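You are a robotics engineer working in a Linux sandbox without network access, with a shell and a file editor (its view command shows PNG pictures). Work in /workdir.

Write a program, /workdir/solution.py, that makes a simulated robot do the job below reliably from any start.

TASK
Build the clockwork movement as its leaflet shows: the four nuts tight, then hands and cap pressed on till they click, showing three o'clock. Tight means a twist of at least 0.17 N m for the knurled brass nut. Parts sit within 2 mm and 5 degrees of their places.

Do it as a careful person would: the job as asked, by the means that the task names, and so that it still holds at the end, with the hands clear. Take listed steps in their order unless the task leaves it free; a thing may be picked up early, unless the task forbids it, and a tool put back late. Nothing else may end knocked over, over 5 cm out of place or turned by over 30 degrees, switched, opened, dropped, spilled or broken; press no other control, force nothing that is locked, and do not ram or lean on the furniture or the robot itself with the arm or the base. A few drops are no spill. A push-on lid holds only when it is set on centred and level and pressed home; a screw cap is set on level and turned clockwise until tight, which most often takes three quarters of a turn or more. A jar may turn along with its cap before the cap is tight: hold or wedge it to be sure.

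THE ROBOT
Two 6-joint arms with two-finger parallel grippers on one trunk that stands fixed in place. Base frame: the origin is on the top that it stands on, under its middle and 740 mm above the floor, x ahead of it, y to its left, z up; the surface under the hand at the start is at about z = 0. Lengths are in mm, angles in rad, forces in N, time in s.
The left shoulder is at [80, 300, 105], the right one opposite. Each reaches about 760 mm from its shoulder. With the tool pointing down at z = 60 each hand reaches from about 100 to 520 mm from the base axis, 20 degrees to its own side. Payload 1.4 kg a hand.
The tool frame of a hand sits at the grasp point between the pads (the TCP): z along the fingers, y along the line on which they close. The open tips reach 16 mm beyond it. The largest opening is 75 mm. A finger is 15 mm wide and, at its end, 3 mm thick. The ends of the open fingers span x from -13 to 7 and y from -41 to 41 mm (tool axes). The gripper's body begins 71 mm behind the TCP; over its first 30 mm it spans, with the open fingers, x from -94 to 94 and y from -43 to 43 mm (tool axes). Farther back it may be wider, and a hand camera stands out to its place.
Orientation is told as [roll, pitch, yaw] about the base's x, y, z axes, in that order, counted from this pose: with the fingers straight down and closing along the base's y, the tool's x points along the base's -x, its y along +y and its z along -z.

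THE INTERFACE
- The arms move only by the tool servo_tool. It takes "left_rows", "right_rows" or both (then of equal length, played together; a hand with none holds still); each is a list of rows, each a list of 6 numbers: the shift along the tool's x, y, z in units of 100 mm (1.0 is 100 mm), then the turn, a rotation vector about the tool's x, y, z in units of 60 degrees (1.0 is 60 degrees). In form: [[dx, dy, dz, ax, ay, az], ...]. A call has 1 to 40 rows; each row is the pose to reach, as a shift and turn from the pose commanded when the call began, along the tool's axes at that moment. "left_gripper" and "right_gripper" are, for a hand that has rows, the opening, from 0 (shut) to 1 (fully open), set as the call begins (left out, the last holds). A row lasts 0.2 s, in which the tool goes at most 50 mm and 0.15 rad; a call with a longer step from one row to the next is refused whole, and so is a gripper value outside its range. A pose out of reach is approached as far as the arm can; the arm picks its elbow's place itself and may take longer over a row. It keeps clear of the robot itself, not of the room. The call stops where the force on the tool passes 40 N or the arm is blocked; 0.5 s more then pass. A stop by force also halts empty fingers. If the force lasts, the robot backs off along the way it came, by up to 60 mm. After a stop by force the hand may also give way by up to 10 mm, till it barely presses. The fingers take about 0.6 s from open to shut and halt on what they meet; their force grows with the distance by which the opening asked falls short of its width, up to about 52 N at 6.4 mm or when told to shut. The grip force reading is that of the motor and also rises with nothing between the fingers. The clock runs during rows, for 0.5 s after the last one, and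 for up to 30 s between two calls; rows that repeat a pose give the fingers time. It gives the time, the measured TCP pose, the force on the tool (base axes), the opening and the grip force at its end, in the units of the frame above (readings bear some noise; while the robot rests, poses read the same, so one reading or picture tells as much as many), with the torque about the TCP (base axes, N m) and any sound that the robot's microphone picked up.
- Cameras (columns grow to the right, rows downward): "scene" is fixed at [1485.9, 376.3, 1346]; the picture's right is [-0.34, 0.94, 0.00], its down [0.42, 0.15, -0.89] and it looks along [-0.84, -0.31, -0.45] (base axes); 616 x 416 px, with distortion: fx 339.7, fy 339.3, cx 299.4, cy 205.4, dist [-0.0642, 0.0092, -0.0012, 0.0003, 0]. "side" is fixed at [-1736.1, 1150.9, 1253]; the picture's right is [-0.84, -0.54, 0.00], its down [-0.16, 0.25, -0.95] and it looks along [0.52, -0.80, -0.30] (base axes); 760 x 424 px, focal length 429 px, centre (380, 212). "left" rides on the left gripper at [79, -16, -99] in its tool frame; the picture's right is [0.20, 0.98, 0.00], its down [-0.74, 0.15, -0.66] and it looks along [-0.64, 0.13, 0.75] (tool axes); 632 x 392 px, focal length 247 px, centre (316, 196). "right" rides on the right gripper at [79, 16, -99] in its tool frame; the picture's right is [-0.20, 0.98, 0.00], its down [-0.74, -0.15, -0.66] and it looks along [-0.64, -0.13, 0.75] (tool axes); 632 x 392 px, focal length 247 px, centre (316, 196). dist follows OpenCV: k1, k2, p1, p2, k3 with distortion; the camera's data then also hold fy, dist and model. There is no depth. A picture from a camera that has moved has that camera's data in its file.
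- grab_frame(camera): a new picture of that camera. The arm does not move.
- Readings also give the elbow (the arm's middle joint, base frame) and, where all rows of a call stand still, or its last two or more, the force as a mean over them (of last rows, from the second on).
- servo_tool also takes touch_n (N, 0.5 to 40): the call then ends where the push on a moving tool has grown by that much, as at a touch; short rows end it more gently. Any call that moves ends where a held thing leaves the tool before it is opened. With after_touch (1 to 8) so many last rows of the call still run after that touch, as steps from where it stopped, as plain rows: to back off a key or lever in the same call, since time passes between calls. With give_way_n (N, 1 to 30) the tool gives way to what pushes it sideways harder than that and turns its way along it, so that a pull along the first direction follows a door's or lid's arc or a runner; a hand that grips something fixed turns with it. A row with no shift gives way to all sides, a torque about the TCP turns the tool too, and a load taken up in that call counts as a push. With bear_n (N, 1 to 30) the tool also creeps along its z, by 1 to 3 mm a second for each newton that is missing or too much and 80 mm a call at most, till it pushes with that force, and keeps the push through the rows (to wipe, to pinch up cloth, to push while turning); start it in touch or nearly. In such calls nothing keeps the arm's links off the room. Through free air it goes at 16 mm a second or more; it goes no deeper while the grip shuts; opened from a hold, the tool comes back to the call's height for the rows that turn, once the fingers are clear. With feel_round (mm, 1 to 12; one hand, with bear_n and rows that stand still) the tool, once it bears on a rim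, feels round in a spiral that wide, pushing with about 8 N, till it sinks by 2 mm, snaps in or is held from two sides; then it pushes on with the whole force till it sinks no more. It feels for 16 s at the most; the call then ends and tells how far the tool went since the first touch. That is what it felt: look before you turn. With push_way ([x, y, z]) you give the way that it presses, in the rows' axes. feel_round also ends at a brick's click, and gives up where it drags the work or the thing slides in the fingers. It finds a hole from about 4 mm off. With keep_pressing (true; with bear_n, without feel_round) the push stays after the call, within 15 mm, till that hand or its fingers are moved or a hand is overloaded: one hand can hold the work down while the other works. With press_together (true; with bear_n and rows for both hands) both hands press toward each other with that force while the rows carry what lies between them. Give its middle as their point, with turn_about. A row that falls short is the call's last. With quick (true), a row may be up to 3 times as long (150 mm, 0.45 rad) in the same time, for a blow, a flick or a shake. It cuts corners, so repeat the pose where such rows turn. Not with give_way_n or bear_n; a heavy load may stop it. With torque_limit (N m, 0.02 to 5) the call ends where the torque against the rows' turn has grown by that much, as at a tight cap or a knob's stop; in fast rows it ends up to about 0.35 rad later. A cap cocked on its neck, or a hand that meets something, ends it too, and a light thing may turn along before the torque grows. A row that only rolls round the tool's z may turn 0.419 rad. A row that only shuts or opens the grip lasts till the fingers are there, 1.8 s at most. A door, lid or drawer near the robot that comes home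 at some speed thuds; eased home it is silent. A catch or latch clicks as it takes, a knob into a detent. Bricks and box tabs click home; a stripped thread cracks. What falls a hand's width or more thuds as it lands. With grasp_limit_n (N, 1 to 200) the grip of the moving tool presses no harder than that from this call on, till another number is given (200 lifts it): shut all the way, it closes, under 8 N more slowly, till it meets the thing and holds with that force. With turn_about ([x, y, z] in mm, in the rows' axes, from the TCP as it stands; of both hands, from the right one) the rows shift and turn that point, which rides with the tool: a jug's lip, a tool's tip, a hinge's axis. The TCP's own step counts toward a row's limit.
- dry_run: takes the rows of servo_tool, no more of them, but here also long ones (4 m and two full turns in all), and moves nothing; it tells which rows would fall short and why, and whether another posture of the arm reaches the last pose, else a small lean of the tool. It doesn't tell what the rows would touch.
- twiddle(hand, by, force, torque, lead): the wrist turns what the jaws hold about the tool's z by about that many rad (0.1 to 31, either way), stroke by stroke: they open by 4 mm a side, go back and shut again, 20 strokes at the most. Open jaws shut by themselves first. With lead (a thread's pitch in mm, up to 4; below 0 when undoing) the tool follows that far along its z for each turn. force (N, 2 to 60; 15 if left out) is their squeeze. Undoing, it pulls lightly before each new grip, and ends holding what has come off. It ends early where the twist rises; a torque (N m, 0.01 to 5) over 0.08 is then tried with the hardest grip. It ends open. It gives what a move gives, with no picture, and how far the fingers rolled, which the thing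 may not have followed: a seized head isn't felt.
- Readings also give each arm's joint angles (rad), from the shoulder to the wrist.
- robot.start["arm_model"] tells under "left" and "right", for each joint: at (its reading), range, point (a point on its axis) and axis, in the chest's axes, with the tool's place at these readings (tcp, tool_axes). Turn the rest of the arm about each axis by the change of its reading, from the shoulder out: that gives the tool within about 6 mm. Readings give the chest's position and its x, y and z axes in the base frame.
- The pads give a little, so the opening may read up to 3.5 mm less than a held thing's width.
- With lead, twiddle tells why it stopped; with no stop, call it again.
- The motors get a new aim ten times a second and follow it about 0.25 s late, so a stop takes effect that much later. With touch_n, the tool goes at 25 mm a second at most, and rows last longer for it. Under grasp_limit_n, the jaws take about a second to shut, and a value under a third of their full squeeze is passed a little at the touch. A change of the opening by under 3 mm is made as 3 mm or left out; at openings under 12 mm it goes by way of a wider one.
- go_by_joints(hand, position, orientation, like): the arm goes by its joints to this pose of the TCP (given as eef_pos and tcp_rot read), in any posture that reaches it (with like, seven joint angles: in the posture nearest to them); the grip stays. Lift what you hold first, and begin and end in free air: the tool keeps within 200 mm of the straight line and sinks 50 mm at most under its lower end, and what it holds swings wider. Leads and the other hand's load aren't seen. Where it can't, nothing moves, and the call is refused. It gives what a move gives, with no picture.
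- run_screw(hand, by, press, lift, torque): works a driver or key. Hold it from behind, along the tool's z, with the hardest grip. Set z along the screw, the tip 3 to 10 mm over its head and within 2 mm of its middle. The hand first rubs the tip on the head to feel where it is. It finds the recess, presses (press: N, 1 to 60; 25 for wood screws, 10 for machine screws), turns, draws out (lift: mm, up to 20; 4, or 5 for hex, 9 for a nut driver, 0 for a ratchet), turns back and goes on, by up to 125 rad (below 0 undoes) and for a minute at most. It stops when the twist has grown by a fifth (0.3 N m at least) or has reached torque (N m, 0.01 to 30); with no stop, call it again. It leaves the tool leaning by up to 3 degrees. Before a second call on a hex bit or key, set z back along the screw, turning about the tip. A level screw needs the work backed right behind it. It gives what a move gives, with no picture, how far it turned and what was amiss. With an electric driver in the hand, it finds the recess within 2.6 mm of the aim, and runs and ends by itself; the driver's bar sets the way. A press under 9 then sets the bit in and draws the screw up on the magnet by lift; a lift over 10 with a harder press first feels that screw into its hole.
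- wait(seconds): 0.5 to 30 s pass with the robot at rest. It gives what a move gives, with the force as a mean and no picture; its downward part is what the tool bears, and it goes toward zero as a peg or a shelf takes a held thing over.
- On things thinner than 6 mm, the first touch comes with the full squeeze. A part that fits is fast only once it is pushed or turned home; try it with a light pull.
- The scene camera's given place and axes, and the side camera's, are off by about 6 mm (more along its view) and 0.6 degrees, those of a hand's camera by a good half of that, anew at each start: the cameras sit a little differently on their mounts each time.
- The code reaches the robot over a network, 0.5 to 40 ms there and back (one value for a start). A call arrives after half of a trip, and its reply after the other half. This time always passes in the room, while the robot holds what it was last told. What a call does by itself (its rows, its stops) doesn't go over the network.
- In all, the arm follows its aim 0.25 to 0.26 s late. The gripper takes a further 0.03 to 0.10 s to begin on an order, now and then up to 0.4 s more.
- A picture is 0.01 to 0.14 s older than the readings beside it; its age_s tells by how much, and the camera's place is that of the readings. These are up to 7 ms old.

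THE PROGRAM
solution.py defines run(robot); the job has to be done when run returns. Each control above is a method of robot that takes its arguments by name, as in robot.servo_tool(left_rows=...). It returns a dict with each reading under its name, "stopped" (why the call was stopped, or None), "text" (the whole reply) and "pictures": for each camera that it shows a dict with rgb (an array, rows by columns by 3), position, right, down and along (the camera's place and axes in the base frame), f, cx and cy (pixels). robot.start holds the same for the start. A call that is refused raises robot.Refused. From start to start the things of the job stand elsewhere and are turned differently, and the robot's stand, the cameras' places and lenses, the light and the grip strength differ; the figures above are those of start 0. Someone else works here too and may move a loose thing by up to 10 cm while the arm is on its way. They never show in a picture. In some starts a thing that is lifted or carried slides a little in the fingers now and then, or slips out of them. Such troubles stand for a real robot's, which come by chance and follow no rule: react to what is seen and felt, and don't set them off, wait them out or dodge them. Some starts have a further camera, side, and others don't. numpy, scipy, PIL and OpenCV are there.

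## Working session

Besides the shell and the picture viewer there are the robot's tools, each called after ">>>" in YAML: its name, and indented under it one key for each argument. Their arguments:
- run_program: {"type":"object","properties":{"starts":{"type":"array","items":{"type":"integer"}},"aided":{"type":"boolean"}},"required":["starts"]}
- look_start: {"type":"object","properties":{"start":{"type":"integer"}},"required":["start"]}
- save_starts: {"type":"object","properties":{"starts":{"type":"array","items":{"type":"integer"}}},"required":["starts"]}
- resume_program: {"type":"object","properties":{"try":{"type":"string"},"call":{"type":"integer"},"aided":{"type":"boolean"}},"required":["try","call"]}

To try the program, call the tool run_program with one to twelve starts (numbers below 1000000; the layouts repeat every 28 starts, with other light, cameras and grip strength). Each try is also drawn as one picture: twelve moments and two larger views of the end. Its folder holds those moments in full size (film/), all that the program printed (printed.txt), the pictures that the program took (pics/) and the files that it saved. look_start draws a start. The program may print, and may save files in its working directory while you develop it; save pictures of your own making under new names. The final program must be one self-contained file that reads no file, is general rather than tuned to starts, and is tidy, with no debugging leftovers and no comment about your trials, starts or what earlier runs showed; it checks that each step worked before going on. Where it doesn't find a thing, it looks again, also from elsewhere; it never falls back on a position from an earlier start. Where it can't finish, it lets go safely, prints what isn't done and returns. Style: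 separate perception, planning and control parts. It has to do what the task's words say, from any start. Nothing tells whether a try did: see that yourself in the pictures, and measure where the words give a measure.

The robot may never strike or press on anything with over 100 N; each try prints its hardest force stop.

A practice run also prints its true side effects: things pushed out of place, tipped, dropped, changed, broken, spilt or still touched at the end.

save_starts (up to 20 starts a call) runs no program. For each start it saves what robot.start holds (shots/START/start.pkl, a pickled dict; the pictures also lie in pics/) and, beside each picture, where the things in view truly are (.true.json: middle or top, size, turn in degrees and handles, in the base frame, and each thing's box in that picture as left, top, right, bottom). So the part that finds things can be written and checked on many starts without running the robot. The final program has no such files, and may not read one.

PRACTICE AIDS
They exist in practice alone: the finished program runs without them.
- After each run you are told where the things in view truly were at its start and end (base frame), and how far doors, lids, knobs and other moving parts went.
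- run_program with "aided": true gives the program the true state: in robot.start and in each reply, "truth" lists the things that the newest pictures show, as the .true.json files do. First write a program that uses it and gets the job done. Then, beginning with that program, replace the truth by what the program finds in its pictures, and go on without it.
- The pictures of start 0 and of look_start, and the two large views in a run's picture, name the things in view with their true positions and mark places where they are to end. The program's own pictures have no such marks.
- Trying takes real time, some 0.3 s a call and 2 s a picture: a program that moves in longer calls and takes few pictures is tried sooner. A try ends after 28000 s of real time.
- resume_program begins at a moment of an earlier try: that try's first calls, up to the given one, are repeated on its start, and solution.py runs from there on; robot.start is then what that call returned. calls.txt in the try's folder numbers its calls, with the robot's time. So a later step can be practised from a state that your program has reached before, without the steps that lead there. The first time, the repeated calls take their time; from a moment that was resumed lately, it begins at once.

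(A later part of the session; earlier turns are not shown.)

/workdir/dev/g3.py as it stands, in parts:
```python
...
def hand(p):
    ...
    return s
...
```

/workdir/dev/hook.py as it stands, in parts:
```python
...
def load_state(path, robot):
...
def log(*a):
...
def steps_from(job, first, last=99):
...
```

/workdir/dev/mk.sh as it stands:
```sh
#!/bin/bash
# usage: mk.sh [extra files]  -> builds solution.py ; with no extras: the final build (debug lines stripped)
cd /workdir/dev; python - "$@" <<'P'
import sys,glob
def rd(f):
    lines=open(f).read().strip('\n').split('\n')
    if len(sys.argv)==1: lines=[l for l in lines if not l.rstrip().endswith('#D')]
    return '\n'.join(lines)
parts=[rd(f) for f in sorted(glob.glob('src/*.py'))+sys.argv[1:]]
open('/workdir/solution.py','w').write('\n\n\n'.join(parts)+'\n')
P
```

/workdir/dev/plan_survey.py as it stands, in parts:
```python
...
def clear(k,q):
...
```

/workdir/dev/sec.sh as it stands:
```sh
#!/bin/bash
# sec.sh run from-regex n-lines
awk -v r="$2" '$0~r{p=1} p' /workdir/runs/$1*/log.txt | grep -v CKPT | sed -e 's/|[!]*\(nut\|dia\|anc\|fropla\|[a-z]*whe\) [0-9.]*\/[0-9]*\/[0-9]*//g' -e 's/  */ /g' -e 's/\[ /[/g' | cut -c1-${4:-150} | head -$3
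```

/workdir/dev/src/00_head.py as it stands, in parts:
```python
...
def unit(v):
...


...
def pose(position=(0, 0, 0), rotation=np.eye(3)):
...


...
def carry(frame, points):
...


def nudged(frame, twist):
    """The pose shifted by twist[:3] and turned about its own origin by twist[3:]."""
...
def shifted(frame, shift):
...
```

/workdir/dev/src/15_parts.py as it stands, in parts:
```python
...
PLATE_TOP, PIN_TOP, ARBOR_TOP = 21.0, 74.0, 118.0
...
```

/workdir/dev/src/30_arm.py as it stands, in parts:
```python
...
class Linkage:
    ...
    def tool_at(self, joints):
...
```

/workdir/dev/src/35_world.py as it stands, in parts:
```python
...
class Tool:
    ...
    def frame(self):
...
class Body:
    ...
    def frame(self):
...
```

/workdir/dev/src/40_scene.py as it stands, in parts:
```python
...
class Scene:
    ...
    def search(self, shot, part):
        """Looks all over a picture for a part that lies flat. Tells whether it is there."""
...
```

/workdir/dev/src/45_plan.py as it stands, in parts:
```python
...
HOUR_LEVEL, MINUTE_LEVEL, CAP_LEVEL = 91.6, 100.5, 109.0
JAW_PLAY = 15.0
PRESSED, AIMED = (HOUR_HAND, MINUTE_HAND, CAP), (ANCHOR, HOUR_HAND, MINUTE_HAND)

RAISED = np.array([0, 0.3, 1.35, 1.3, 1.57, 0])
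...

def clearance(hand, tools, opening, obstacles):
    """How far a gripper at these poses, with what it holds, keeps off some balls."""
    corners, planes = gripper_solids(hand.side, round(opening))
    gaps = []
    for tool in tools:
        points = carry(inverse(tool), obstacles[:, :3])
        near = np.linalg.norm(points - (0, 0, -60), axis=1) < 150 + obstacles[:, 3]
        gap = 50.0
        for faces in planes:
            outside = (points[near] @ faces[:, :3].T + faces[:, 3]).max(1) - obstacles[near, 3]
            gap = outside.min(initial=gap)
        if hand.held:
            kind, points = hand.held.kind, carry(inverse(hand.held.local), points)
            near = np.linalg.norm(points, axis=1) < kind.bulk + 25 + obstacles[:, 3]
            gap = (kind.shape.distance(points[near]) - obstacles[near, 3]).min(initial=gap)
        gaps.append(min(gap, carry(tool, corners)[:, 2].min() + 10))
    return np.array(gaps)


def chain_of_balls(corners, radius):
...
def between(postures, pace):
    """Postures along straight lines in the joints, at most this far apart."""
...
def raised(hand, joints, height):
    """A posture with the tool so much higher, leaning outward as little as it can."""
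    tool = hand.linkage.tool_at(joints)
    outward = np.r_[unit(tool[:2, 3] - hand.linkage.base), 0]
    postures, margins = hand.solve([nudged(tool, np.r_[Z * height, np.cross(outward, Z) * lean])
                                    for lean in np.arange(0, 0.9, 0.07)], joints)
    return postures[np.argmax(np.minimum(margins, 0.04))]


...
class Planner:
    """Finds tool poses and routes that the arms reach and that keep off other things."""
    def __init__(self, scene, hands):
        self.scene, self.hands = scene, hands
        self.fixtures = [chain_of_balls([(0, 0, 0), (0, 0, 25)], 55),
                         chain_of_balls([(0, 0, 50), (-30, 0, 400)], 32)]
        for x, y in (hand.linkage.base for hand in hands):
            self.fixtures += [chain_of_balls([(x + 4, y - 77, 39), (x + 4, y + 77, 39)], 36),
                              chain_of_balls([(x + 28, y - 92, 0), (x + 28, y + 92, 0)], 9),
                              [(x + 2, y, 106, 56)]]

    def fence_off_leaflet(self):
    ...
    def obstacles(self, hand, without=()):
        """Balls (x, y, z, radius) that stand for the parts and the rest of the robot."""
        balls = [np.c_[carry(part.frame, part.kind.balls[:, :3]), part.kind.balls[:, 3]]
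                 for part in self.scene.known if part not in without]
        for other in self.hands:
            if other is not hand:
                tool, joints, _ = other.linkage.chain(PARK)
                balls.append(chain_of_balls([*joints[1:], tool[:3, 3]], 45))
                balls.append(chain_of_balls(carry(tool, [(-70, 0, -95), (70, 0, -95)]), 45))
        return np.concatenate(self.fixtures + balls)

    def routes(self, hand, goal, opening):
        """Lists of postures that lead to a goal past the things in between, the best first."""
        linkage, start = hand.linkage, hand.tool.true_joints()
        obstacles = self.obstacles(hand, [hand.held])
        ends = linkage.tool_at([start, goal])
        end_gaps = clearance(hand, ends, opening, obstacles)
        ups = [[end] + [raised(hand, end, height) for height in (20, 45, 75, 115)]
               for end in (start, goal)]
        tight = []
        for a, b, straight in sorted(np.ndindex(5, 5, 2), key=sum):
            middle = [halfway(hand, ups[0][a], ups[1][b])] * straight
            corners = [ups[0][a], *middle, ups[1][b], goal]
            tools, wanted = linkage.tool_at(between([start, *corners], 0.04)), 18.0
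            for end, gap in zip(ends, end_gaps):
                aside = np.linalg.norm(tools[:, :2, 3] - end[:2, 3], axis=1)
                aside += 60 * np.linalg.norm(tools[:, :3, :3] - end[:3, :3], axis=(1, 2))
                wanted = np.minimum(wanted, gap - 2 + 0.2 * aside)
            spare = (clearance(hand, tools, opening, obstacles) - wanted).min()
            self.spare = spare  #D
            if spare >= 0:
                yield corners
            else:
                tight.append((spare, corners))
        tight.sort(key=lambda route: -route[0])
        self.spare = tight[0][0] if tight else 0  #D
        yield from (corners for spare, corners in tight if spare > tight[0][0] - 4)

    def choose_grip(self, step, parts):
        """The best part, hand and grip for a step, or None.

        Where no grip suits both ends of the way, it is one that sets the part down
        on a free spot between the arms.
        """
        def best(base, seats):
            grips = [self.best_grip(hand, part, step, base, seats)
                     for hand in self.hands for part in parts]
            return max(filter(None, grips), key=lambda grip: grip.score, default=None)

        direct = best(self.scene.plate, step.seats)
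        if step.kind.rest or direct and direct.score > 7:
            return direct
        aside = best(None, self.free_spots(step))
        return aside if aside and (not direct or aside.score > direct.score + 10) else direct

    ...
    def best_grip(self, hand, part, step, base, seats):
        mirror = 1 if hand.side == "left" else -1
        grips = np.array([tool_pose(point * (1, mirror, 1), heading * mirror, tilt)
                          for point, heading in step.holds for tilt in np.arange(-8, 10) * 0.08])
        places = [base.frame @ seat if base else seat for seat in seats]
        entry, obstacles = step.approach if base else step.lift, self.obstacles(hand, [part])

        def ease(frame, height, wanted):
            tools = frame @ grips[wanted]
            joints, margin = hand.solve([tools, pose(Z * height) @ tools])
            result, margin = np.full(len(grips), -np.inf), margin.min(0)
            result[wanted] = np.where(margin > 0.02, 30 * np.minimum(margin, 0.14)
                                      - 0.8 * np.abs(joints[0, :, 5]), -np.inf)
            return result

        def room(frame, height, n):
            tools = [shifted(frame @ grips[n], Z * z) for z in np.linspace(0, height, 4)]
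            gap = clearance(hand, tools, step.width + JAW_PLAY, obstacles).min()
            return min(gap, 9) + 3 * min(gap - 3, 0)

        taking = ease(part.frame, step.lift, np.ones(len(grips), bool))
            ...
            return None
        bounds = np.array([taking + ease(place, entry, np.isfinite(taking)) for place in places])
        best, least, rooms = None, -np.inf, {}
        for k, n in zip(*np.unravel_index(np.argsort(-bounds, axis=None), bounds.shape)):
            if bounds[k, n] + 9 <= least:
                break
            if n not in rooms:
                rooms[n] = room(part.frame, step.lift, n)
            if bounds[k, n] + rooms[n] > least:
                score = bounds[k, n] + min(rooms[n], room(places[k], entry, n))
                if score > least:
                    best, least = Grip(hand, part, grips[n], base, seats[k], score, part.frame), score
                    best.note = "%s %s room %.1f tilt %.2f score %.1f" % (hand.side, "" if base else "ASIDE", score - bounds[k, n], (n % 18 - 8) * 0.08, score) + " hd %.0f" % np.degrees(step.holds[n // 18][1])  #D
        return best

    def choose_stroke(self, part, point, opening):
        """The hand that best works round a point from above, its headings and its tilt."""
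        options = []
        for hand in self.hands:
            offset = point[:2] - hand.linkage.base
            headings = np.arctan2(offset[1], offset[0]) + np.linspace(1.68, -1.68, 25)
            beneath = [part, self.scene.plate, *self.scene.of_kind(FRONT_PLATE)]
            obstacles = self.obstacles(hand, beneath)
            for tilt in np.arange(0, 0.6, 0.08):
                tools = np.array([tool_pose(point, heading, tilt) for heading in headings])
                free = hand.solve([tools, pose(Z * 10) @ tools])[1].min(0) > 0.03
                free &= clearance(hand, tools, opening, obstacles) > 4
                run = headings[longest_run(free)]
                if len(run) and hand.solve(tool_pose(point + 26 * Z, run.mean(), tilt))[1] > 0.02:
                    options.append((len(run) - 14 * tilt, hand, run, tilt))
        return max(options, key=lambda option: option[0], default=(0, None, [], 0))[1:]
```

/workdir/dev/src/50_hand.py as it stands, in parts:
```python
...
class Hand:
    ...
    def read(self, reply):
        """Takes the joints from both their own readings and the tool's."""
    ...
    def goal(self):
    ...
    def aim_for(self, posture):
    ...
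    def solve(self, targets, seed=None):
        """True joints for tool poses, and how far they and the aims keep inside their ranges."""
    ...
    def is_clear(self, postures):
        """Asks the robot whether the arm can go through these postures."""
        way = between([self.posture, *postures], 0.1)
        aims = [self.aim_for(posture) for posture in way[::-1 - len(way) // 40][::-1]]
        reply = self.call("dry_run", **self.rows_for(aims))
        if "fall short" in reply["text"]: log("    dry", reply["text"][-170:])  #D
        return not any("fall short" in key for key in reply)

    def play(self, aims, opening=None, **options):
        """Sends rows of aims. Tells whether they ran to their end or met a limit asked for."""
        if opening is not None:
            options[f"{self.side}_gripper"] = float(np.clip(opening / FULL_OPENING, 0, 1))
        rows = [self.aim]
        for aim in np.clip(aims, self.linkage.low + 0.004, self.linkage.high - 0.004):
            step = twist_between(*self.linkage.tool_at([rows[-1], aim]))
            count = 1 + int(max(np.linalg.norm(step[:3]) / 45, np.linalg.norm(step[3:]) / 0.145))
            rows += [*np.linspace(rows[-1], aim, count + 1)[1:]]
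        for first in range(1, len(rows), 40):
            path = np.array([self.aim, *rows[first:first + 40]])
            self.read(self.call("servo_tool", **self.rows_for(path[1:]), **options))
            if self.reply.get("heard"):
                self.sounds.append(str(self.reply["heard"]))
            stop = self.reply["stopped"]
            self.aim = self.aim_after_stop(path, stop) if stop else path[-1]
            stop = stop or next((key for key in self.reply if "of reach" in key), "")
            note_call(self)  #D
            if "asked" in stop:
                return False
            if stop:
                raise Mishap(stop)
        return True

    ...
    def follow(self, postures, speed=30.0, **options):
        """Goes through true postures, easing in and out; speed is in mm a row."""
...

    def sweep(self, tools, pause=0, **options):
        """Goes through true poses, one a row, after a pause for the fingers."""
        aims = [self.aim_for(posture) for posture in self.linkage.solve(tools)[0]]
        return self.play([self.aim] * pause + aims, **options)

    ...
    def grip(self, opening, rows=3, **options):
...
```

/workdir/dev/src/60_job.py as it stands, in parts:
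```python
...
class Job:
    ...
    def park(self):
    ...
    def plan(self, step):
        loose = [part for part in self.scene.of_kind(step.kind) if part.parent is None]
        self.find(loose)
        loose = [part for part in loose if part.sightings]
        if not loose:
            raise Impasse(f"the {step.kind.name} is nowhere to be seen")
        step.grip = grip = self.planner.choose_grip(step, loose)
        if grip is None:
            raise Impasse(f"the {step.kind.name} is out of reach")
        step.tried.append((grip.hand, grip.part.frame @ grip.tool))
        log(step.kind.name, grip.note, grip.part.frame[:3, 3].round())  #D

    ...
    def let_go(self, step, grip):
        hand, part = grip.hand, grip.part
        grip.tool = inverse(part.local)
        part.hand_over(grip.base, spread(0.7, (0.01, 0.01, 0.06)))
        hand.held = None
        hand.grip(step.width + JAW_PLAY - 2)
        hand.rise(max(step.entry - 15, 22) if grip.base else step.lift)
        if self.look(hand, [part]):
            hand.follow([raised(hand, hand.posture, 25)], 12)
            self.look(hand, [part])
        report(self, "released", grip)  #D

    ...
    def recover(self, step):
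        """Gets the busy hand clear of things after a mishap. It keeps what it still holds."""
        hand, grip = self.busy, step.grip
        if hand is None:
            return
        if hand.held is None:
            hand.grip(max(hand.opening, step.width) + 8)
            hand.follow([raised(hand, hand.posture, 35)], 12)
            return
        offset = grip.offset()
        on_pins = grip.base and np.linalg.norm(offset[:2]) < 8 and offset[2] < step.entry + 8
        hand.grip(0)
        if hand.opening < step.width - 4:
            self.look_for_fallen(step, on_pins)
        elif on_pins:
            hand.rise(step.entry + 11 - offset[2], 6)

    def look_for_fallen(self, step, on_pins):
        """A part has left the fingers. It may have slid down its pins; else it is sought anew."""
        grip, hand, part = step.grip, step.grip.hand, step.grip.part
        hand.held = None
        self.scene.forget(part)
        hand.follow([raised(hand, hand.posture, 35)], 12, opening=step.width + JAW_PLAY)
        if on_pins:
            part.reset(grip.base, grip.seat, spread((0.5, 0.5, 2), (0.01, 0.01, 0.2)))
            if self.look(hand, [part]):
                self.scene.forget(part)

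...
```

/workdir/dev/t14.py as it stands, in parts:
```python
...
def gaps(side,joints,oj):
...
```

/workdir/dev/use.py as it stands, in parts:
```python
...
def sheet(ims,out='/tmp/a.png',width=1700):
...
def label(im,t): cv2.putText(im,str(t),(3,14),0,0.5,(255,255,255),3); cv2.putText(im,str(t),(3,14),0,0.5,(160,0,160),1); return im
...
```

```bash
cd /workdir/dev; rm -rf src_old5; cp -r src src_old5; python - <<'P'
import re
def sub(f,a,b,n=1):
    s=open(f).read(); assert s.count(a)>=1,(f,a); open(f,'w').write(s.replace(a,b) if n==0 else s.replace(a,b,n))
f='src/45_plan.py'
sub(f,'''JAW_PLAY = 15.0
''','''JAW_PLAY = 15.0
NEAR_ROBOT = 200.0       # the x under which the robot's own body may be in a gripper's way
''')
sub(f,'''    """A posture with the tool so much higher, leaning outward as little as it can."""
    tool = hand.linkage.tool_at(joints)
    outward = np.r_[unit(tool[:2, 3] - hand.linkage.base), 0]
    postures, margins = hand.solve([nudged(tool, np.r_[Z * height, np.cross(outward, Z) * lean])
                                    for lean in np.arange(0, 0.9, 0.07)], joints)
''','''    """A posture with the tool so much higher and off the robot, leaning as little as it can."""
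    tool = hand.linkage.tool_at(joints)
    shift = Z * height + X * 0.8 * max(min(height - 20, NEAR_ROBOT - tool[0, 3]), 0)
    outward = np.r_[unit(tool[:2, 3] - hand.linkage.base), 0]
    postures, margins = hand.solve([nudged(tool, np.r_[shift, np.cross(outward, Z) * lean])
                                    for lean in np.arange(0, 0.9, 0.07)], joints)
''')
sub(f,'''        self.fixtures = [chain_of_balls([(0, 0, 0), (0, 0, 25)], 55),
                         chain_of_balls([(0, 0, 50), (-30, 0, 400)], 32)]
        for x, y in (hand.linkage.base for hand in hands):
            self.fixtures += [chain_of_balls([(x + 4, y - 77, 39), (x + 4, y + 77, 39)], 36),
                              chain_of_balls([(x + 28, y - 92, 0), (x + 28, y + 92, 0)], 9),
                              [(x + 2, y, 106, 56)]]
''','''        self.fixtures, self.answers = [chain_of_balls([(0, 0, 0), (0, 0, 25)], 55)], {}
        body = [chain_of_balls([(0, 0, 50), (-30, 0, 400)], 32)]
        for x, y in (hand.linkage.base for hand in hands):
            self.fixtures.append(chain_of_balls([(x + 28, y - 92, 0), (x + 28, y + 92, 0)], 9))
            body += [chain_of_balls([(x + 4, y - 77, 39), (x + 4, y + 77, 39)], 36),
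                     [(x + 2, y, 106, 56)]]
        self.body = np.concatenate(body)     # roughly what the robot's own guard keeps off
''')
sub(f,'''        """Balls (x, y, z, radius) that stand for the parts and the rest of the robot."""''','''        """Balls (x, y, z, radius) that stand for the parts, the fixtures and the other arm."""''')
sub(f,'''        obstacles = self.obstacles(hand, [hand.held])
        ends''','''        obstacles = np.r_[self.obstacles(hand, [hand.held]), self.body]
        ends''')
sub(f,'''    def choose_grip(self, step, parts):''','''    def leeway(self, hand, tool, lift, opening):
        """How far a grip keeps off the robot's body. Where that is in doubt, the robot is asked."""
        above, key = shifted(tool, Z * lift), (hand.side, tool.tobytes())
        gap = clearance(hand, [tool, above], opening, self.body, table=False).min()
        if gap > 25 or gap < -25:
            return gap
        if key not in self.answers:
            hover, self.answers[key] = hand.solve(above)[0], -25.0
            turned = np.r_[hover[0], RAISED[1:5], hover[5]]
            for spare in (0.5, 4.0, 9.0):
                nearer = hand.solve(pose(-X * spare) @ [above, tool], hover)[0]
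                if not hand.is_clear([turned, raised(hand, hover, 75), *nearer]):
                    break
                self.answers[key] = spare
        return self.answers[key]

    def choose_grip(self, step, parts):''')
sub(f,'''        direct = best(self.scene.plate, step.seats)
''','''        self.answers.clear()
        direct = best(self.scene.plate, step.seats)
''')
sub(f,'''        def room(frame, height, n):
            tools = [shifted(frame @ grips[n], Z * z) for z in np.linspace(0, height, 4)]
            gap = clearance(hand, tools, step.width + JAW_PLAY, obstacles).min()
            return min(gap, 9) + 3 * min(gap - 3, 0)
''','''        def worth(gap):
            return min(gap, 9) + 3 * min(gap - 3, 0)

        def room(frame, height, n):
            tools = [shifted(frame @ grips[n], Z * z) for z in np.linspace(0, height, 4)]
            return worth(clearance(hand, tools, opening, obstacles).min())
''')
sub(f,'''        entry, obstacles = step.approach if base else step.lift, self.obstacles(hand, [part])
''','''        entry, obstacles = step.approach if base else step.lift, self.obstacles(hand, [part])
        opening = step.width + JAW_PLAY
''')
sub(f,'''            if bounds[k, n] + rooms[n] > least:
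                score = bounds[k, n] + min(rooms[n], room(places[k], entry, n))
                if score > least:
''','''            if bounds[k, n] + rooms[n] > least:
                rooms[n] = min(rooms[n], worth(self.leeway(hand, part.frame @ grips[n],
                                                           step.lift, opening)))
            if bounds[k, n] + rooms[n] > least:
                score = bounds[k, n] + min(rooms[n], room(places[k], entry, n))
                if score > least:
''')
sub(f,'''def clearance(hand, tools, opening, obstacles):
    """How far a gripper at these poses, with what it holds, keeps off some balls."""''','''def clearance(hand, tools, opening, obstacles, table=True):
    """How far a gripper at these poses, with what it holds, keeps off some balls."""''')
sub(f,'''        gaps.append(min(gap, carry(tool, corners)[:, 2].min() + 10))''','''        gaps.append(min(gap, carry(tool, corners)[:, 2].min() + 10) if table else gap)''')
sub(f,'''            obstacles = self.obstacles(hand, beneath)
''','''            obstacles = np.r_[self.obstacles(hand, beneath), self.body]
''')
f='src/50_hand.py'
sub(f,'''        way = between([self.posture, *postures], 0.1)
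        aims = [self.aim_for(posture) for posture in way[::-1 - len(way) // 40][::-1]]
''','''        corners = [self.posture, *postures]
        pace = max(0.1, np.abs(np.diff(corners, axis=0)).max(1).sum() / (40 - len(corners)))
        aims = [self.aim_for(posture) for posture in between(corners, pace)]
''')
sub(f,'''            stop = stop or next((key for key in self.reply if "of reach" in key), "")
''','''            stop = stop or next((key for key in self.reply if "of reach" in key), "")
            if "of reach" in stop and np.abs(self.aim - self.lead - self.tool.joints).max() > 0.08:
                self.aim = self.tool.joints + self.lead
''')
f='src/60_job.py'
sub(f,'''        step.grip = grip = self.planner.choose_grip(step, loose)
''','''        if any(part.frame[0, 3] < NEAR_ROBOT for part in loose):
            self.park()
        step.grip = grip = self.planner.choose_grip(step, loose)
''')
sub(f,'''            hand.grip(max(hand.opening, step.width) + 8)
            hand.follow([raised(hand, hand.posture, 35)], 12)
            return
''','''            if hand.goal[2, 3] < ARBOR_TOP + 40:
                hand.grip(max(hand.opening, step.width) + 8)
                hand.back_off(35)
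            return
''')
sub(f,'''            hand.follow([raised(hand, hand.posture, 25)], 12)
''','''            hand.back_off(25)
''')
sub(f,'''        hand.follow([raised(hand, hand.posture, 35)], 12, opening=step.width + JAW_PLAY)
''','''        hand.back_off(35, opening=step.width + JAW_PLAY)
''')
f='src/50_hand.py'
sub(f,'''    def sweep(self,''','''    def back_off(self, height, **options):
        """Rises by as much as the arm can, leaning if it has to."""
        way = [raised(self, self.posture, level) for level in (20, height)]
        if self.is_clear(way):
            self.follow(way, 12, **options)

    def sweep(self,''')
P
cat > x2.py <<'E'
def run(robot):
    job = load_state('/workdir/runs/031_start227/ck_s8.pkl', robot)
    old = job.planner; job.planner = Planner(job.scene, job.hands); job.planner.fixtures += old.fixtures[8:]
    steps_from(job, 9, 9)
E
./mk.sh hook.py x2.py; grep "CKPT s8" /workdir/runs/031_start227/log.txt /workdir/runs/031_start233/log.txt /workdir/runs/031_start231/log.txt
```

```text
/workdir/runs/031_start227/log.txt:CKPT s8 call 366
/workdir/runs/031_start233/log.txt:CKPT s8 call 396
/workdir/runs/031_start231/log.txt:CKPT s8 call 412
```

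```bash
cd /workdir/dev; python - <<'P'
def sub(f,a,b,n=1):
    s=open(f).read(); assert s.count(a)>=1,(f,a); open(f,'w').write(s.replace(a,b) if n==0 else s.replace(a,b,n))
f='src/45_plan.py'
sub(f,'''        def room(frame, height, n):
''','''        def room(frame, height, n, *more):
''')
sub(f,'''worth(clearance(hand, tools, opening, obstacles).min())''','''worth(clearance(hand, tools, opening, np.concatenate([obstacles, *more])).min())''')
sub(f,'''room(places[k], entry, n))''','''room(places[k], entry, n, self.body))''')
sub('src/50_hand.py','''        if "fall short" in reply["text"]: log("    dry", reply["text"][-170:])  #D''','''        if "fall short" in reply["text"]: log("    dry", reply["text"][28:60], reply["text"].split("(", 1)[-1][:70])  #D''')
P
./mk.sh hook.py x2.py
```

```text
(no output)
```

>>> resume_program:
  try: "031_start227"
  call: 366
  aided: true

```text
start 227: the program ran to its end; ended at 1088 s after 81 calls; force stops 0; side effects: none; picture: runs/033_start227/film.png
truly, at the start (base frame, mm): clock back plate middle [318.0, 111.0, 59.0], turned -86.0 degrees; great wheel middle [180.0, 311.0, 37.0], turned -92.0 degrees; minute wheel middle [279.0, 354.0, 37.0], turned -92.0 degrees; small wheel middle [275.0, 260.0, 37.0], turned -92.0 degrees; escape wheel middle [365.0, 348.0, 37.0], turned -92.0 degrees; blue steel anchor middle [361.0, 258.0, 37.0], turned -92.0 degrees; clock front plate middle [383.0, -248.0, 21.0], turned -84.0 degrees; clock dial middle [380.0, -82.0, 6.0], turned -83.0 degrees; plate rest middle [383.0, -248.0, 7.0], turned -84.0 degrees; peg board middle [265.0, 307.0, 15.0], turned -92.0 degrees; wick pin middle [411.0, 487.0, 66.0], turned -90.0 degrees; wick pin block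 middle [410.0, 510.0, 20.0], turned 0.0 degrees; wick pin middle [412.0, 535.0, 66.0], turned -90.0 degrees; wooden wick bridge middle [260.0, 490.0, 9.0], turned -4.0 degrees; clockwork leaflet middle [574.0, 95.0, 133.0], turned -90.0 degrees; candle mould foot middle [265.0, 635.0, 13.0], turned -90.0 degrees
truly, at the end (base frame, mm): clock back plate middle [318.0, 111.0, 59.0], turned -86.0 degrees; great wheel middle [269.0, 108.0, 50.0], turned 154.0 degrees; minute wheel middle [318.0, 111.0, 50.0], turned -159.0 degrees; small wheel middle [344.0, 140.0, 50.0], turned -176.0 degrees; escape wheel middle [366.0, 114.0, 50.0], turned -86.0 degrees; blue steel anchor middle [389.0, 115.0, 50.0], turned -86.0 degrees; clock front plate middle [317.0, 111.0, 85.0], turned -86.0 degrees; clock dial middle [380.0, -82.0, 6.0], turned -83.0 degrees; knurled brass nut middle [394.0, 168.0, 88.0], turned -30.0 degrees; knurled brass nut middle [401.0, 64.0, 88.0], turned -19.0 degrees; knurled brass nut middle [235.0, 158.0, 88.0], turned -132.0 degrees; knurled brass nut middle [241.0, 54.0, 88.0], turned 144.0 degrees; short hour hand middle [261.0, -88.0, 5.0], turned -62.0 degrees; long minute hand middle [149.0, -7.0, 4.0], turned -96.0 degrees; peg board middle [267.0, 309.0, 15.0], turned -92.0 degrees; wooden wick bridge middle [260.0, 490.0, 9.0], turned -4.0 degrees
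```

```bash
cd /workdir/dev; grep -v "stroke" /workdir/runs/033_start227/log.txt | cut -c1-170 | head -70
```

```text
    dry  row 22, 23, 24 (row 22: the arm row 22: the arm would meet the robot's body; short by 4.0 mm and 0.0 r
    dry  row 23, 24 (row 23: the arm wou row 23: the arm would meet the robot's body; short by 10.0 mm and 0.0 
    dry  row 23, 24 (row 23: the arm wou row 23: the arm would meet the robot's body; short by 10.0 mm and 0.0 
    dry  row 22, 23 (row 22: the arm wou row 22: the arm would meet the robot's body; short by 6.0 mm and 0.0 r
    dry  row 22, 23 (row 22: the arm wou row 22: the arm would meet the robot's body; short by 9.0 mm and 0.0 r
    dry  row 22, 23 (row 22: the arm wou row 22: the arm would meet the robot's body; short by 8.0 mm and 0.0 r
    dry  row 22, 23 (row 22: the arm wou row 22: the arm would meet the robot's body; short by 6.0 mm and 0.0 r
    dry  row 24 (row 24: the arm would m row 24: the arm would meet the robot's body; short by 4.0 mm and 0.0 r
    dry  row 23 (row 23: the arm would m row 23: the arm would meet the robot's body; short by 11.0 mm and 0.0 
    dry  row 21, 22, 23 (row 21: the arm row 21: the arm would meet the robot's body; short by 21.0 mm and 0.05
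    dry  row 21, 22, 23 (row 21: the arm row 21: the arm would meet the robot's body; short by 22.0 mm and 0.05
    dry  row 21, 22, 23 (row 21: the arm row 21: the arm would meet the robot's body; short by 22.0 mm and 0.05
    dry  row 23 (row 23: the arm would m row 23: the arm would meet the robot's body; short by 6.0 mm and 0.0 r
nut right  room 8.2 tilt -0.40 score 11.5 hd 60 [ 132. -312.    0.]
    travel 390 spare 1.2 [  2.9  -2.2   1.7 | -0.5  -1.0   0.4]
    look 391 right nut 0.82/91/22
      true: brassnu [235, 158, 89, 0, 0] brassnu [145, -310, 7, 0, 0]
    settle 393 [0.4 0.1 0.4]
    at grip [  1.0  -0.4   0.6 | -0.2  -0.1  -0.4]
    width 23.5 [  0.8  -0.0   0.7 |  0.0  -0.0  -0.3]
    look 397 right held [  0.4  -0.1   1.4 |  0.1  -0.4   0.5]|nut 0.89/62/1
      true: brassnu [145, -309, 26, 0, 0]
    travel 400 spare 2.0 [  1.3  -1.7  -3.7 | -0.5   0.6  -0.7]
    look 401 right held [  0.5   0.3   1.5 | -0.1   0.2  -0.1]|bacpla 0.71/204/22|fropla 0.71/396/9|minhan 0.90/116/8|houhan 0.92/116/3|grewhe 0.59/224/3|anc 0.69/44/2|mi
      true: brassnu [394, 168, 88, 0, 0] brassnu [242, 49, 108, 0, 1]
    settle 402 [ 0.5 -0.2 -1. ]
    gate 403 t 910 [  1.8  -0.5   0.6 | -0.4  -0.4   0.4] F [-1.   2.   2.7] w 23.5
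    lowered 404 t 912 [  1.9  -0.4   0.5 | -0.4  -0.5   0.4] F [-1.1  1.5  3.9] w 23.2
    look 405 right held [  0.5   0.3   1.4 | -0.5   0.1   0.3]|bacpla 0.72/184/17|fropla 0.72/374/7|minhan 0.88/101/6|houhan 0.92/115/2|grewhe 0.60/222/2|minwhe 0.61/110/
      true: brassnu [241, 54, 94, 0, 0]
    seated 405 t 912 [  0.2   0.3   0.2 | -0.5  -0.3   0.2] F [-1.1  1.5  3.9] w 23.2
    look 408 right bacpla 0.74/194/2|fropla 0.70/386/3|minhan 0.90/80/9|houhan 0.92/116/4|grewhe 0.58/225/1|minwhe 0.59/108/1|smawhe 0.74/103/0|escwhe 0.62/82/1|nut 0.78/
    released 408 t 915 [  0.2   0.1   0.1 | -1.0  -0.5   0.1] F [ 0.3 -1.2 -0.7] w 36.2
    travel 412 spare 2.0 [  2.1   1.9   3.0 | -0.4  -0.0  -0.1]
    look 413 left bacpla 0.69/183/1|fropla 0.72/451/2|minhan 0.88/131/5|houhan 0.88/112/1|grewhe 0.57/215/1|anc 0.78/124/0|minwhe 0.56/124/0|smawhe 0.54/111/2|escwhe 0.53
    settle 415 [-0.4 -1.  -0.7] [ 0.6 -0.3 -1.5]
    look 445 left bacpla 0.69/185/1|fropla 0.73/435/2|minhan 0.89/131/4|houhan 0.89/112/1|grewhe 0.59/221/0|anc 0.83/122/1|minwhe 0.54/130/0|smawhe 0.57/112/1|escwhe 0.59
      true: brassnu [241, 54, 88, 0, 0]
    nut at [-79.96 -51.83  80.55] turned 38.1 True
CKPT s9 call 445
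FINISHED [np.True_, np.True_, np.True_, np.True_, False, False, False, False]
```

```bash
cd /workdir/dev; ./sec.sh 031_start228 "^escape wheel" 40 220; ls /workdir/runs/031_start228/raw* /workdir/runs/030_start217/raw* | tr '\n' ' ' | sed 's#/workdir/runs/##g'; ./sec.sh 030_start217 "^small wheel" 22 220
```

```text
escape wheel left room 9.0 tilt 0.08 score 15.2 hd 330 [368. 401. 10.]
 travel 98 spare 2.0 [-0.5 0.6 3.4 | 0.0 -0.7 -0.3]
 look 99 left anc 0.74/194/3
 settle 101 [0.5 -0.4 0.7]
 at grip [0.7 -0.1 0.9 | -0.1 -0.3 -0.0]
 width 11.4 [0.4 0.1 -0.7 | -0.2 -0.1 0.1]
 look 106 left held [0.7 -0.0 -0.4 | -0.1 0.4 -0.5]
 true: escapwh [376, 392, 62, -77, 1]
 ! call 108 stopped in row 9 (left hand): the held thing left the tool; the commanded pose is now the measured one []
MISHAP 108 escape wheel stopped in row 9 (left hand): the held thing left the tool; the commanded pose is now the measured one
 look 113 left bacpla 0.71/553/2
 true: escapwh [358, 229, 16, -32, 68]
 look 116 left bacpla 0.66/455/3|minhan 0.80/77/14
 look 119 left bacpla 0.72/342/2
 look 122 left anc 0.69/208/1
 look 127 right fropla 0.73/562/1
 look 130 right fropla 0.72/581/1
 look 133 right fropla 0.79/520/1
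 look 136 right bacpla 0.68/485/1|minhan 0.79/131/8|houhan 0.94/97/1|!!cap 0.40/42/9
 look 139 right bacpla 0.64/311/3|minhan 0.91/128/4|houhan 0.83/43/12
 look 142 right bacpla 0.65/583/7|minhan 0.85/131/4|houhan 0.90/83/1
 look 147 left bacpla 0.71/471/1|minhan 0.76/133/4
 look 150 left bacpla 0.69/368/1|minhan 0.87/130/4|houhan 0.92/96/3
 look 153 left bacpla 0.69/464/5
 look 156 left bacpla 0.69/243/1
 look 161 right fropla 0.76/551/1
 look 164 right fropla 0.71/418/1|houhan 0.89/105/2
 look 167 right fropla 0.83/380/1|houhan 0.93/91/3|cap 0.46/44/9
 look 170 right bacpla 0.71/454/2|minhan 0.89/129/3|houhan 0.89/105/2|!!cap 0.39/41/5
 look 173 right bacpla 0.65/340/2|minhan 0.89/130/3
 look 176 right bacpla 0.67/475/5
 look 181 left bacpla 0.71/513/1
 look 184 left bacpla 0.67/404/2
 look 187 left anc 0.65/204/1
 look 190 left anc 0.67/147/1
 look 195 right fropla 0.69/612/1
 look 198 right fropla 0.76/415/0
 look 201 right fropla 0.76/322/1
 look 204 right bacpla 0.66/599/1|minhan 0.72/133/8|houhan 0.92/104/2|cap 0.52/51/5
 look 207 right fropla 0.78/223/1|houhan 0.93/91/1|cap 0.48/42/11
030_start217/raw003_left.png 030_start217/raw005_left.png 030_start217/raw007_left.png 030_start217/raw009_left.png 030_start217/raw013_right.png 030_start217/raw015_right.png 030_start217/raw017_right.png 030_start217/raw019_right.png 030_start217/raw021_right.png 030_start217/raw023_right.png 030_start217/raw027_left.png 030_start217/raw030_left.png 030_start217/raw033_left.png 030_start217/raw036_left.png 030_start217/raw041_right.png 030_start217/raw044_right.png 030_start217/raw047_right.png 030_start217/raw050_right.png 030_start217/raw053_right.png 030_start217/raw056_right.png 030_start217/raw061_left.png 030_start217/raw064_left.png 030_start217/raw067_left.png 030_start217/raw080_left.png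 030_start217/raw100_left.png 030_start217/raw136_left.png 030_start217/raw139_left.png 030_start217/raw142_left.png 030_start217/raw145_left.png 030_start217/raw150_right.png 030_start217/raw153_right.png 030_start217/raw156_right.png 030_start217/raw159_right.png 030_start217/raw162_right.png 030_start217/raw165_right.png 030_start217/raw170_left.png 030_start217/raw173_left.png 030_start217/raw176_left.png 030_start217/raw179_left.png 030_start217/raw184_right.png 030_start217/raw187_right.png 030_start217/raw190_right.png 030_start217/raw193_right.png 030_start217/raw196_right.png 030_start217/raw199_right.png 030_start217/raw204_left.png 030_start217/raw207_left.png 030_start217/raw210_left.png 030_start217/raw213_left.png 030_start217/raw218_right.png 030_start217/raw221_right.png 030_start217/raw224_right.png 030_start217/raw227_right.png 030_start217/raw230_right.png 030_start217/raw233_right.png 031_start228/raw003_left.png 031_start228/raw005_left.png 031_start228/raw007_left.png 031_start228/raw009_left.png 031_start228/raw013_right.png 031_start228/raw015_right.png 031_start228/raw017_right.png 031_start228/raw019_right.png 031_start228/raw021_right.png 031_start228/raw023_right.png 031_start228/raw113_left.png 031_start228/raw116_left.png 031_start228/raw119_left.png 031_start228/raw122_left.png 031_start228/raw127_right.png 031_start228/raw130_right.png 031_start228/raw133_right.png 031_start228/raw136_right.png 031_start228/raw139_right.png 031_start228/raw142_right.png 031_start228/raw147_left.png 031_start228/raw150_left.png 031_start228/raw153_left.png 031_start228/raw156_left.png 031_start228/raw161_right.png 031_start228/raw164_right.png 031_start228/raw167_right.png 031_start228/raw170_right.png 031_start228/raw173_right.png 031_start228/raw176_right.png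 031_start228/raw181_left.png 031_start228/raw184_left.png 031_start228/raw187_left.png 031_start228/raw190_left.png 031_start228/raw195_right.png 031_start228/raw198_right.png 031_start228/raw201_right.png 031_start228/raw204_right.png 031_start228/raw207_right.png 031_start228/raw210_right.png small wheel left room 8.8 tilt 0.00 score 16.7 [316. 275. 10.]
 travel 119 spare 2.0 [0.2 -3.1 3.3 | -0.6 -0.8 -0.4]
 look 120 left bacpla 0.64/319/7
 settle 124 [-1.2 2.6 -0.4] [1.3 -0.3 0.9] [-0.1 -0.1 0.5]
 at grip [0.6 0.3 0.8 | -0.2 -0.1 -0.1]
 width 12.0 [0.4 0.5 -0.4 | -0.1 0.1 -0.0]
 look 129 left held [0.5 0.2 -0.0 | -0.1 0.1 -0.3]|bacpla 0.65/296/4
 true: smallwh [325, 268, 63, -96, 1]
 ! call 131 stopped in row 7 (left hand): the held thing left the tool; the commanded pose is now the measured one []
MISHAP 131 small wheel stopped in row 7 (left hand): the held thing left the tool; the commanded pose is now the measured one
 look 136 left bacpla 0.66/564/1|minhan 0.49/70/9
 true: smallwh [305, 217, 26, -105, 35]
 look 139 left bacpla 0.58/468/2
 look 142 left bacpla 0.69/303/3
 look 145 left anc 0.57/207/3
 look 150 right fropla 0.65/545/2
 look 153 right fropla 0.64/603/2
 look 156 right fropla 0.72/570/2
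 look 159 right bacpla 0.57/628/3|minhan 0.66/132/11|houhan 0.80/104/4|cap 0.44/40/6
 look 162 right bacpla 0.64/213/2|minhan 0.86/129/3|houhan 0.82/91/9|cap 0.50/40/6
 look 165 right bacpla 0.60/531/6|minhan 0.81/130/4|houhan 0.72/96/7
 look 170 left bacpla 0.65/465/1|minhan 0.73/130/5
```

```bash
cd /workdir/dev; python - <<'P'
exec(open('use.py').read())
ims=[]
for r,ns in (('031_start228',(113,116,119,122)),('030_start217',(136,139,142,145))):
    for n in ns:
        ims.append(label(cv2.imread('/workdir/runs/%s/raw%03d_left.png'%(r,n))[::-1,::-1,::-1].copy(),'%s %d'%(r[-3:],n)))
sheet(ims,width=1920)
P
```

```text
(no output)
```

View /tmp/a.png

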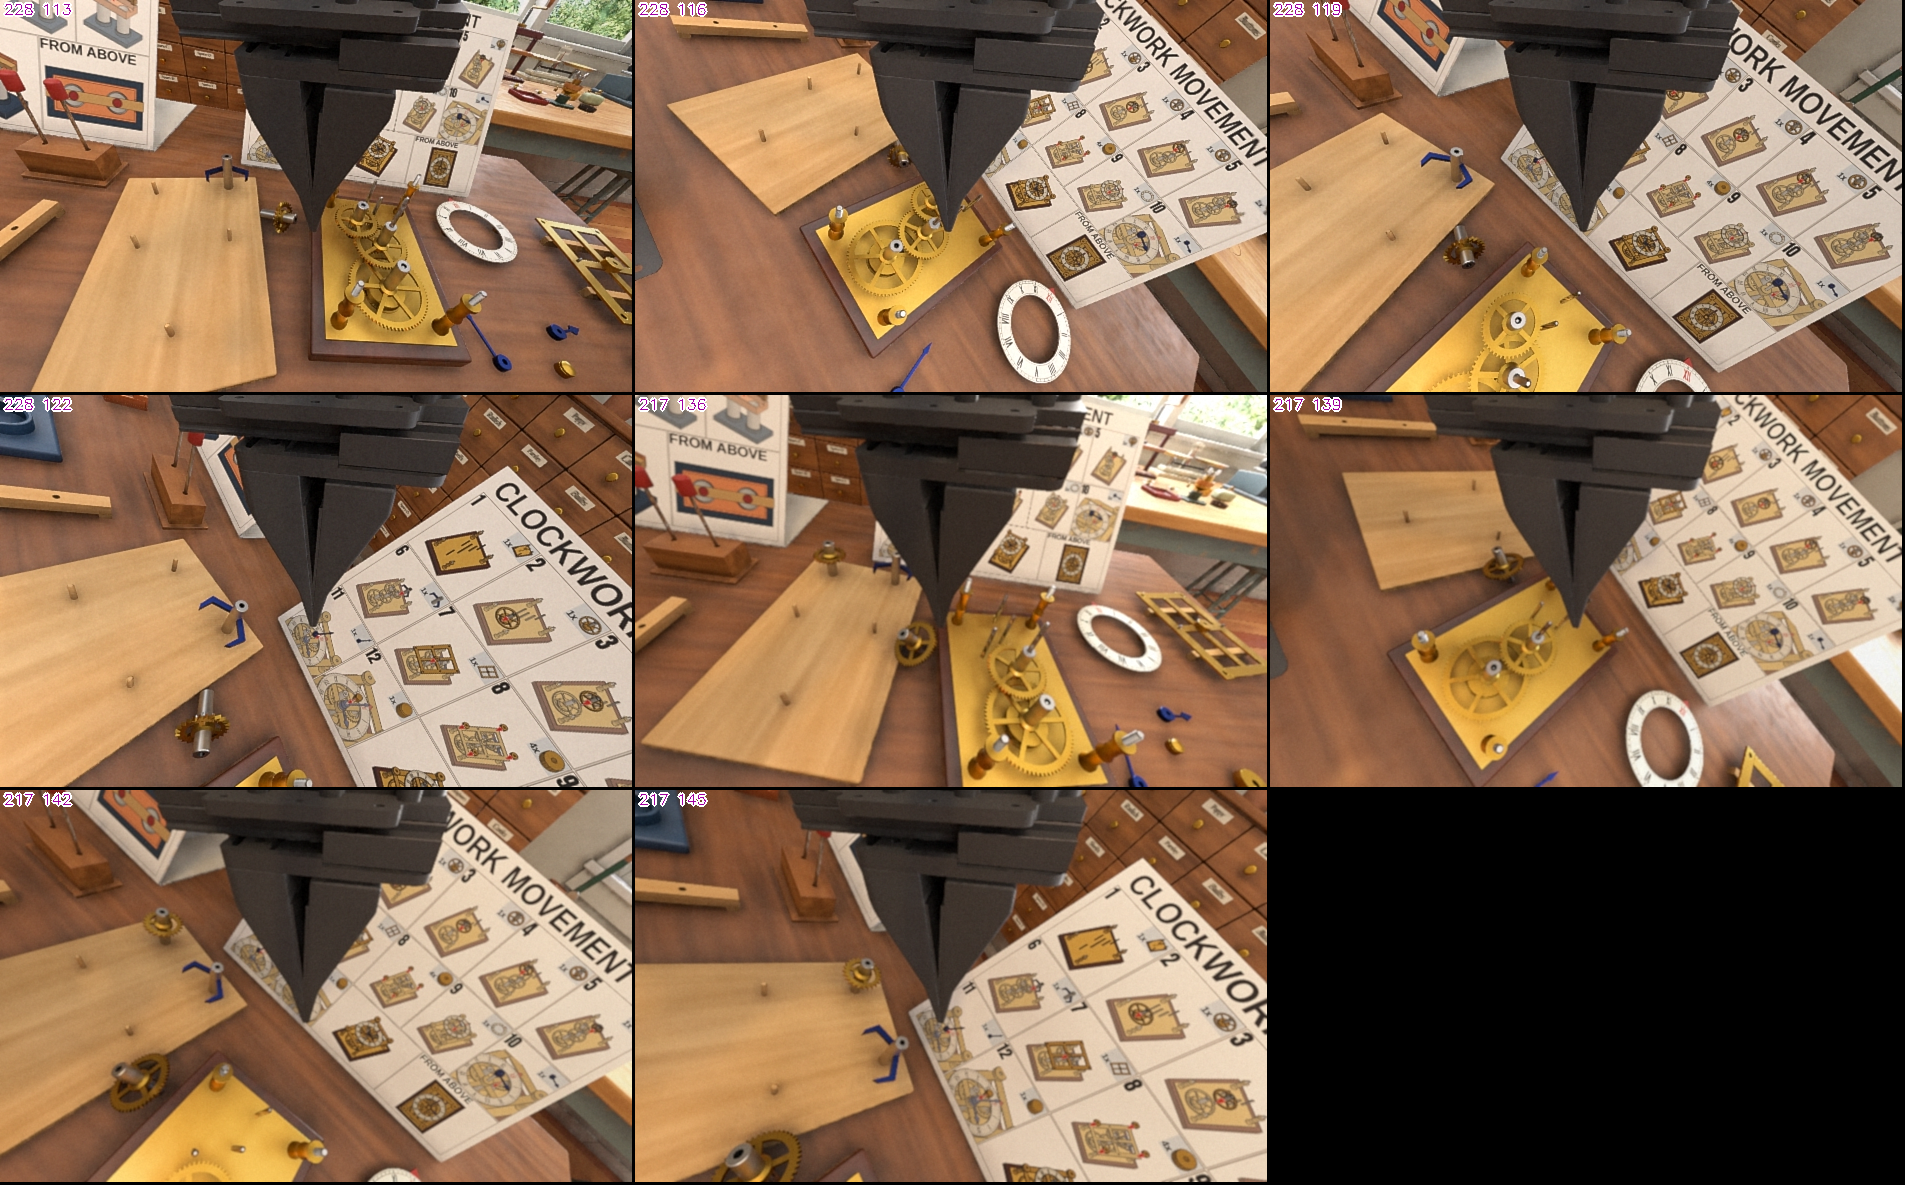

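```bash
cd /workdir/dev; python - <<'P'
import glob,re
for f in sorted(glob.glob('/workdir/runs/0[23]*/log.txt')):
    L=open(f).read().split('\n')
    for i,l in enumerate(L):
        if l.startswith('MISHAP') and 'left the tool' in l:
            prev=[x for x in L[max(0,i-8):i] if not x.strip().startswith(('!','true','dry'))][-1].split()
            tr=[x.strip()[6:] for x in L[i:i+40] if 'true:' in x][:1]
            print(f.split('/')[3],l.split()[1],' '.join(l.split()[2:4]),re.search(r'row \d+',l).group() if 'row' in l else '','after',prev[0],'->',tr)
P
```

```text
027_start203 81 small wheel row 8 after width -> ['smallwh [307, 281, 37, -111, 0]']
028_start206 129 anchor stopped row 8 after width -> ['steelan [405, 243, 37, -90, 0]']
028_start208 245 nut stopped row 8 after stroke -> ['brassnu [460, 110, 89, 0, 0]']
028_start210 394 nut stopped row 17 after look -> ['brassnu [202, -19, 7, 0, 0]']
028_start213 310 nut stopped row 6 after look -> ['brassnu [98, -66, 7, 0, 0]']
030_start217 131 small wheel row 7 after look -> ['smallwh [305, 217, 26, -105, 35]']
030_start219 104 escape wheel row 9 after width -> ['escapwh [385, 312, 37, -83, 0]']
030_start219 122 escape wheel row 5 after look -> ['escapwh [393, 306, 37, -86, 0]']
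031_start228 108 escape wheel row 9 after look -> ['escapwh [358, 229, 16, -32, 68]']
```

```bash
cd /workdir/dev; cat t21.py; ls /workdir/runs/031_start228/pics | sed -n 20,26p; cat /workdir/runs/031_start228/pics/$(ls /workdir/runs/031_start228/pics | grep json | grep -v true | sed -n 20p)
```

```text
exec(open('/workdir/solution.py').read())
def log(*a): print(*a)
img = cv2.imread('/workdir/runs/028_start211/raw021_right.png')[..., ::-1]
job = load_state('/workdir/runs/028_start211/pre021.pkl', None); hand = job.hands[1]
shot = Shot(hand, dict(rgb=img, f=247, cx=316, cy=196)); sc = job.scene; cap = sc.of_kind(CAP)[0]
old = sc.sight_part
def sp(shot, part, search, reach, kind=None):
    f = old(shot, part, search, reach, kind); print((kind or part.kind).name, part.frame[:3, 3].round(), f.frame[:3,3].round(), round(f.support, 2), f.count); return f
sc.sight_part = sp
print([(p.kind.name,p.frame[:2,3].round().tolist()) for p in sc.known])
sc.search(shot, cap)
019_right.png
022_right.json
022_right.png
025_right.json
025_right.png
028_right.json
028_right.png
{"position": [181.8, 157.0, 200.0], "right": [0.5444, 0.8373, -0.0492], "down": [0.5954, -0.3444, 0.7259], "along": [0.5909, -0.4245, -0.686], "f": 246.9, "cx": 316.0, "cy": 196.0, "age_s": 0.022}
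```

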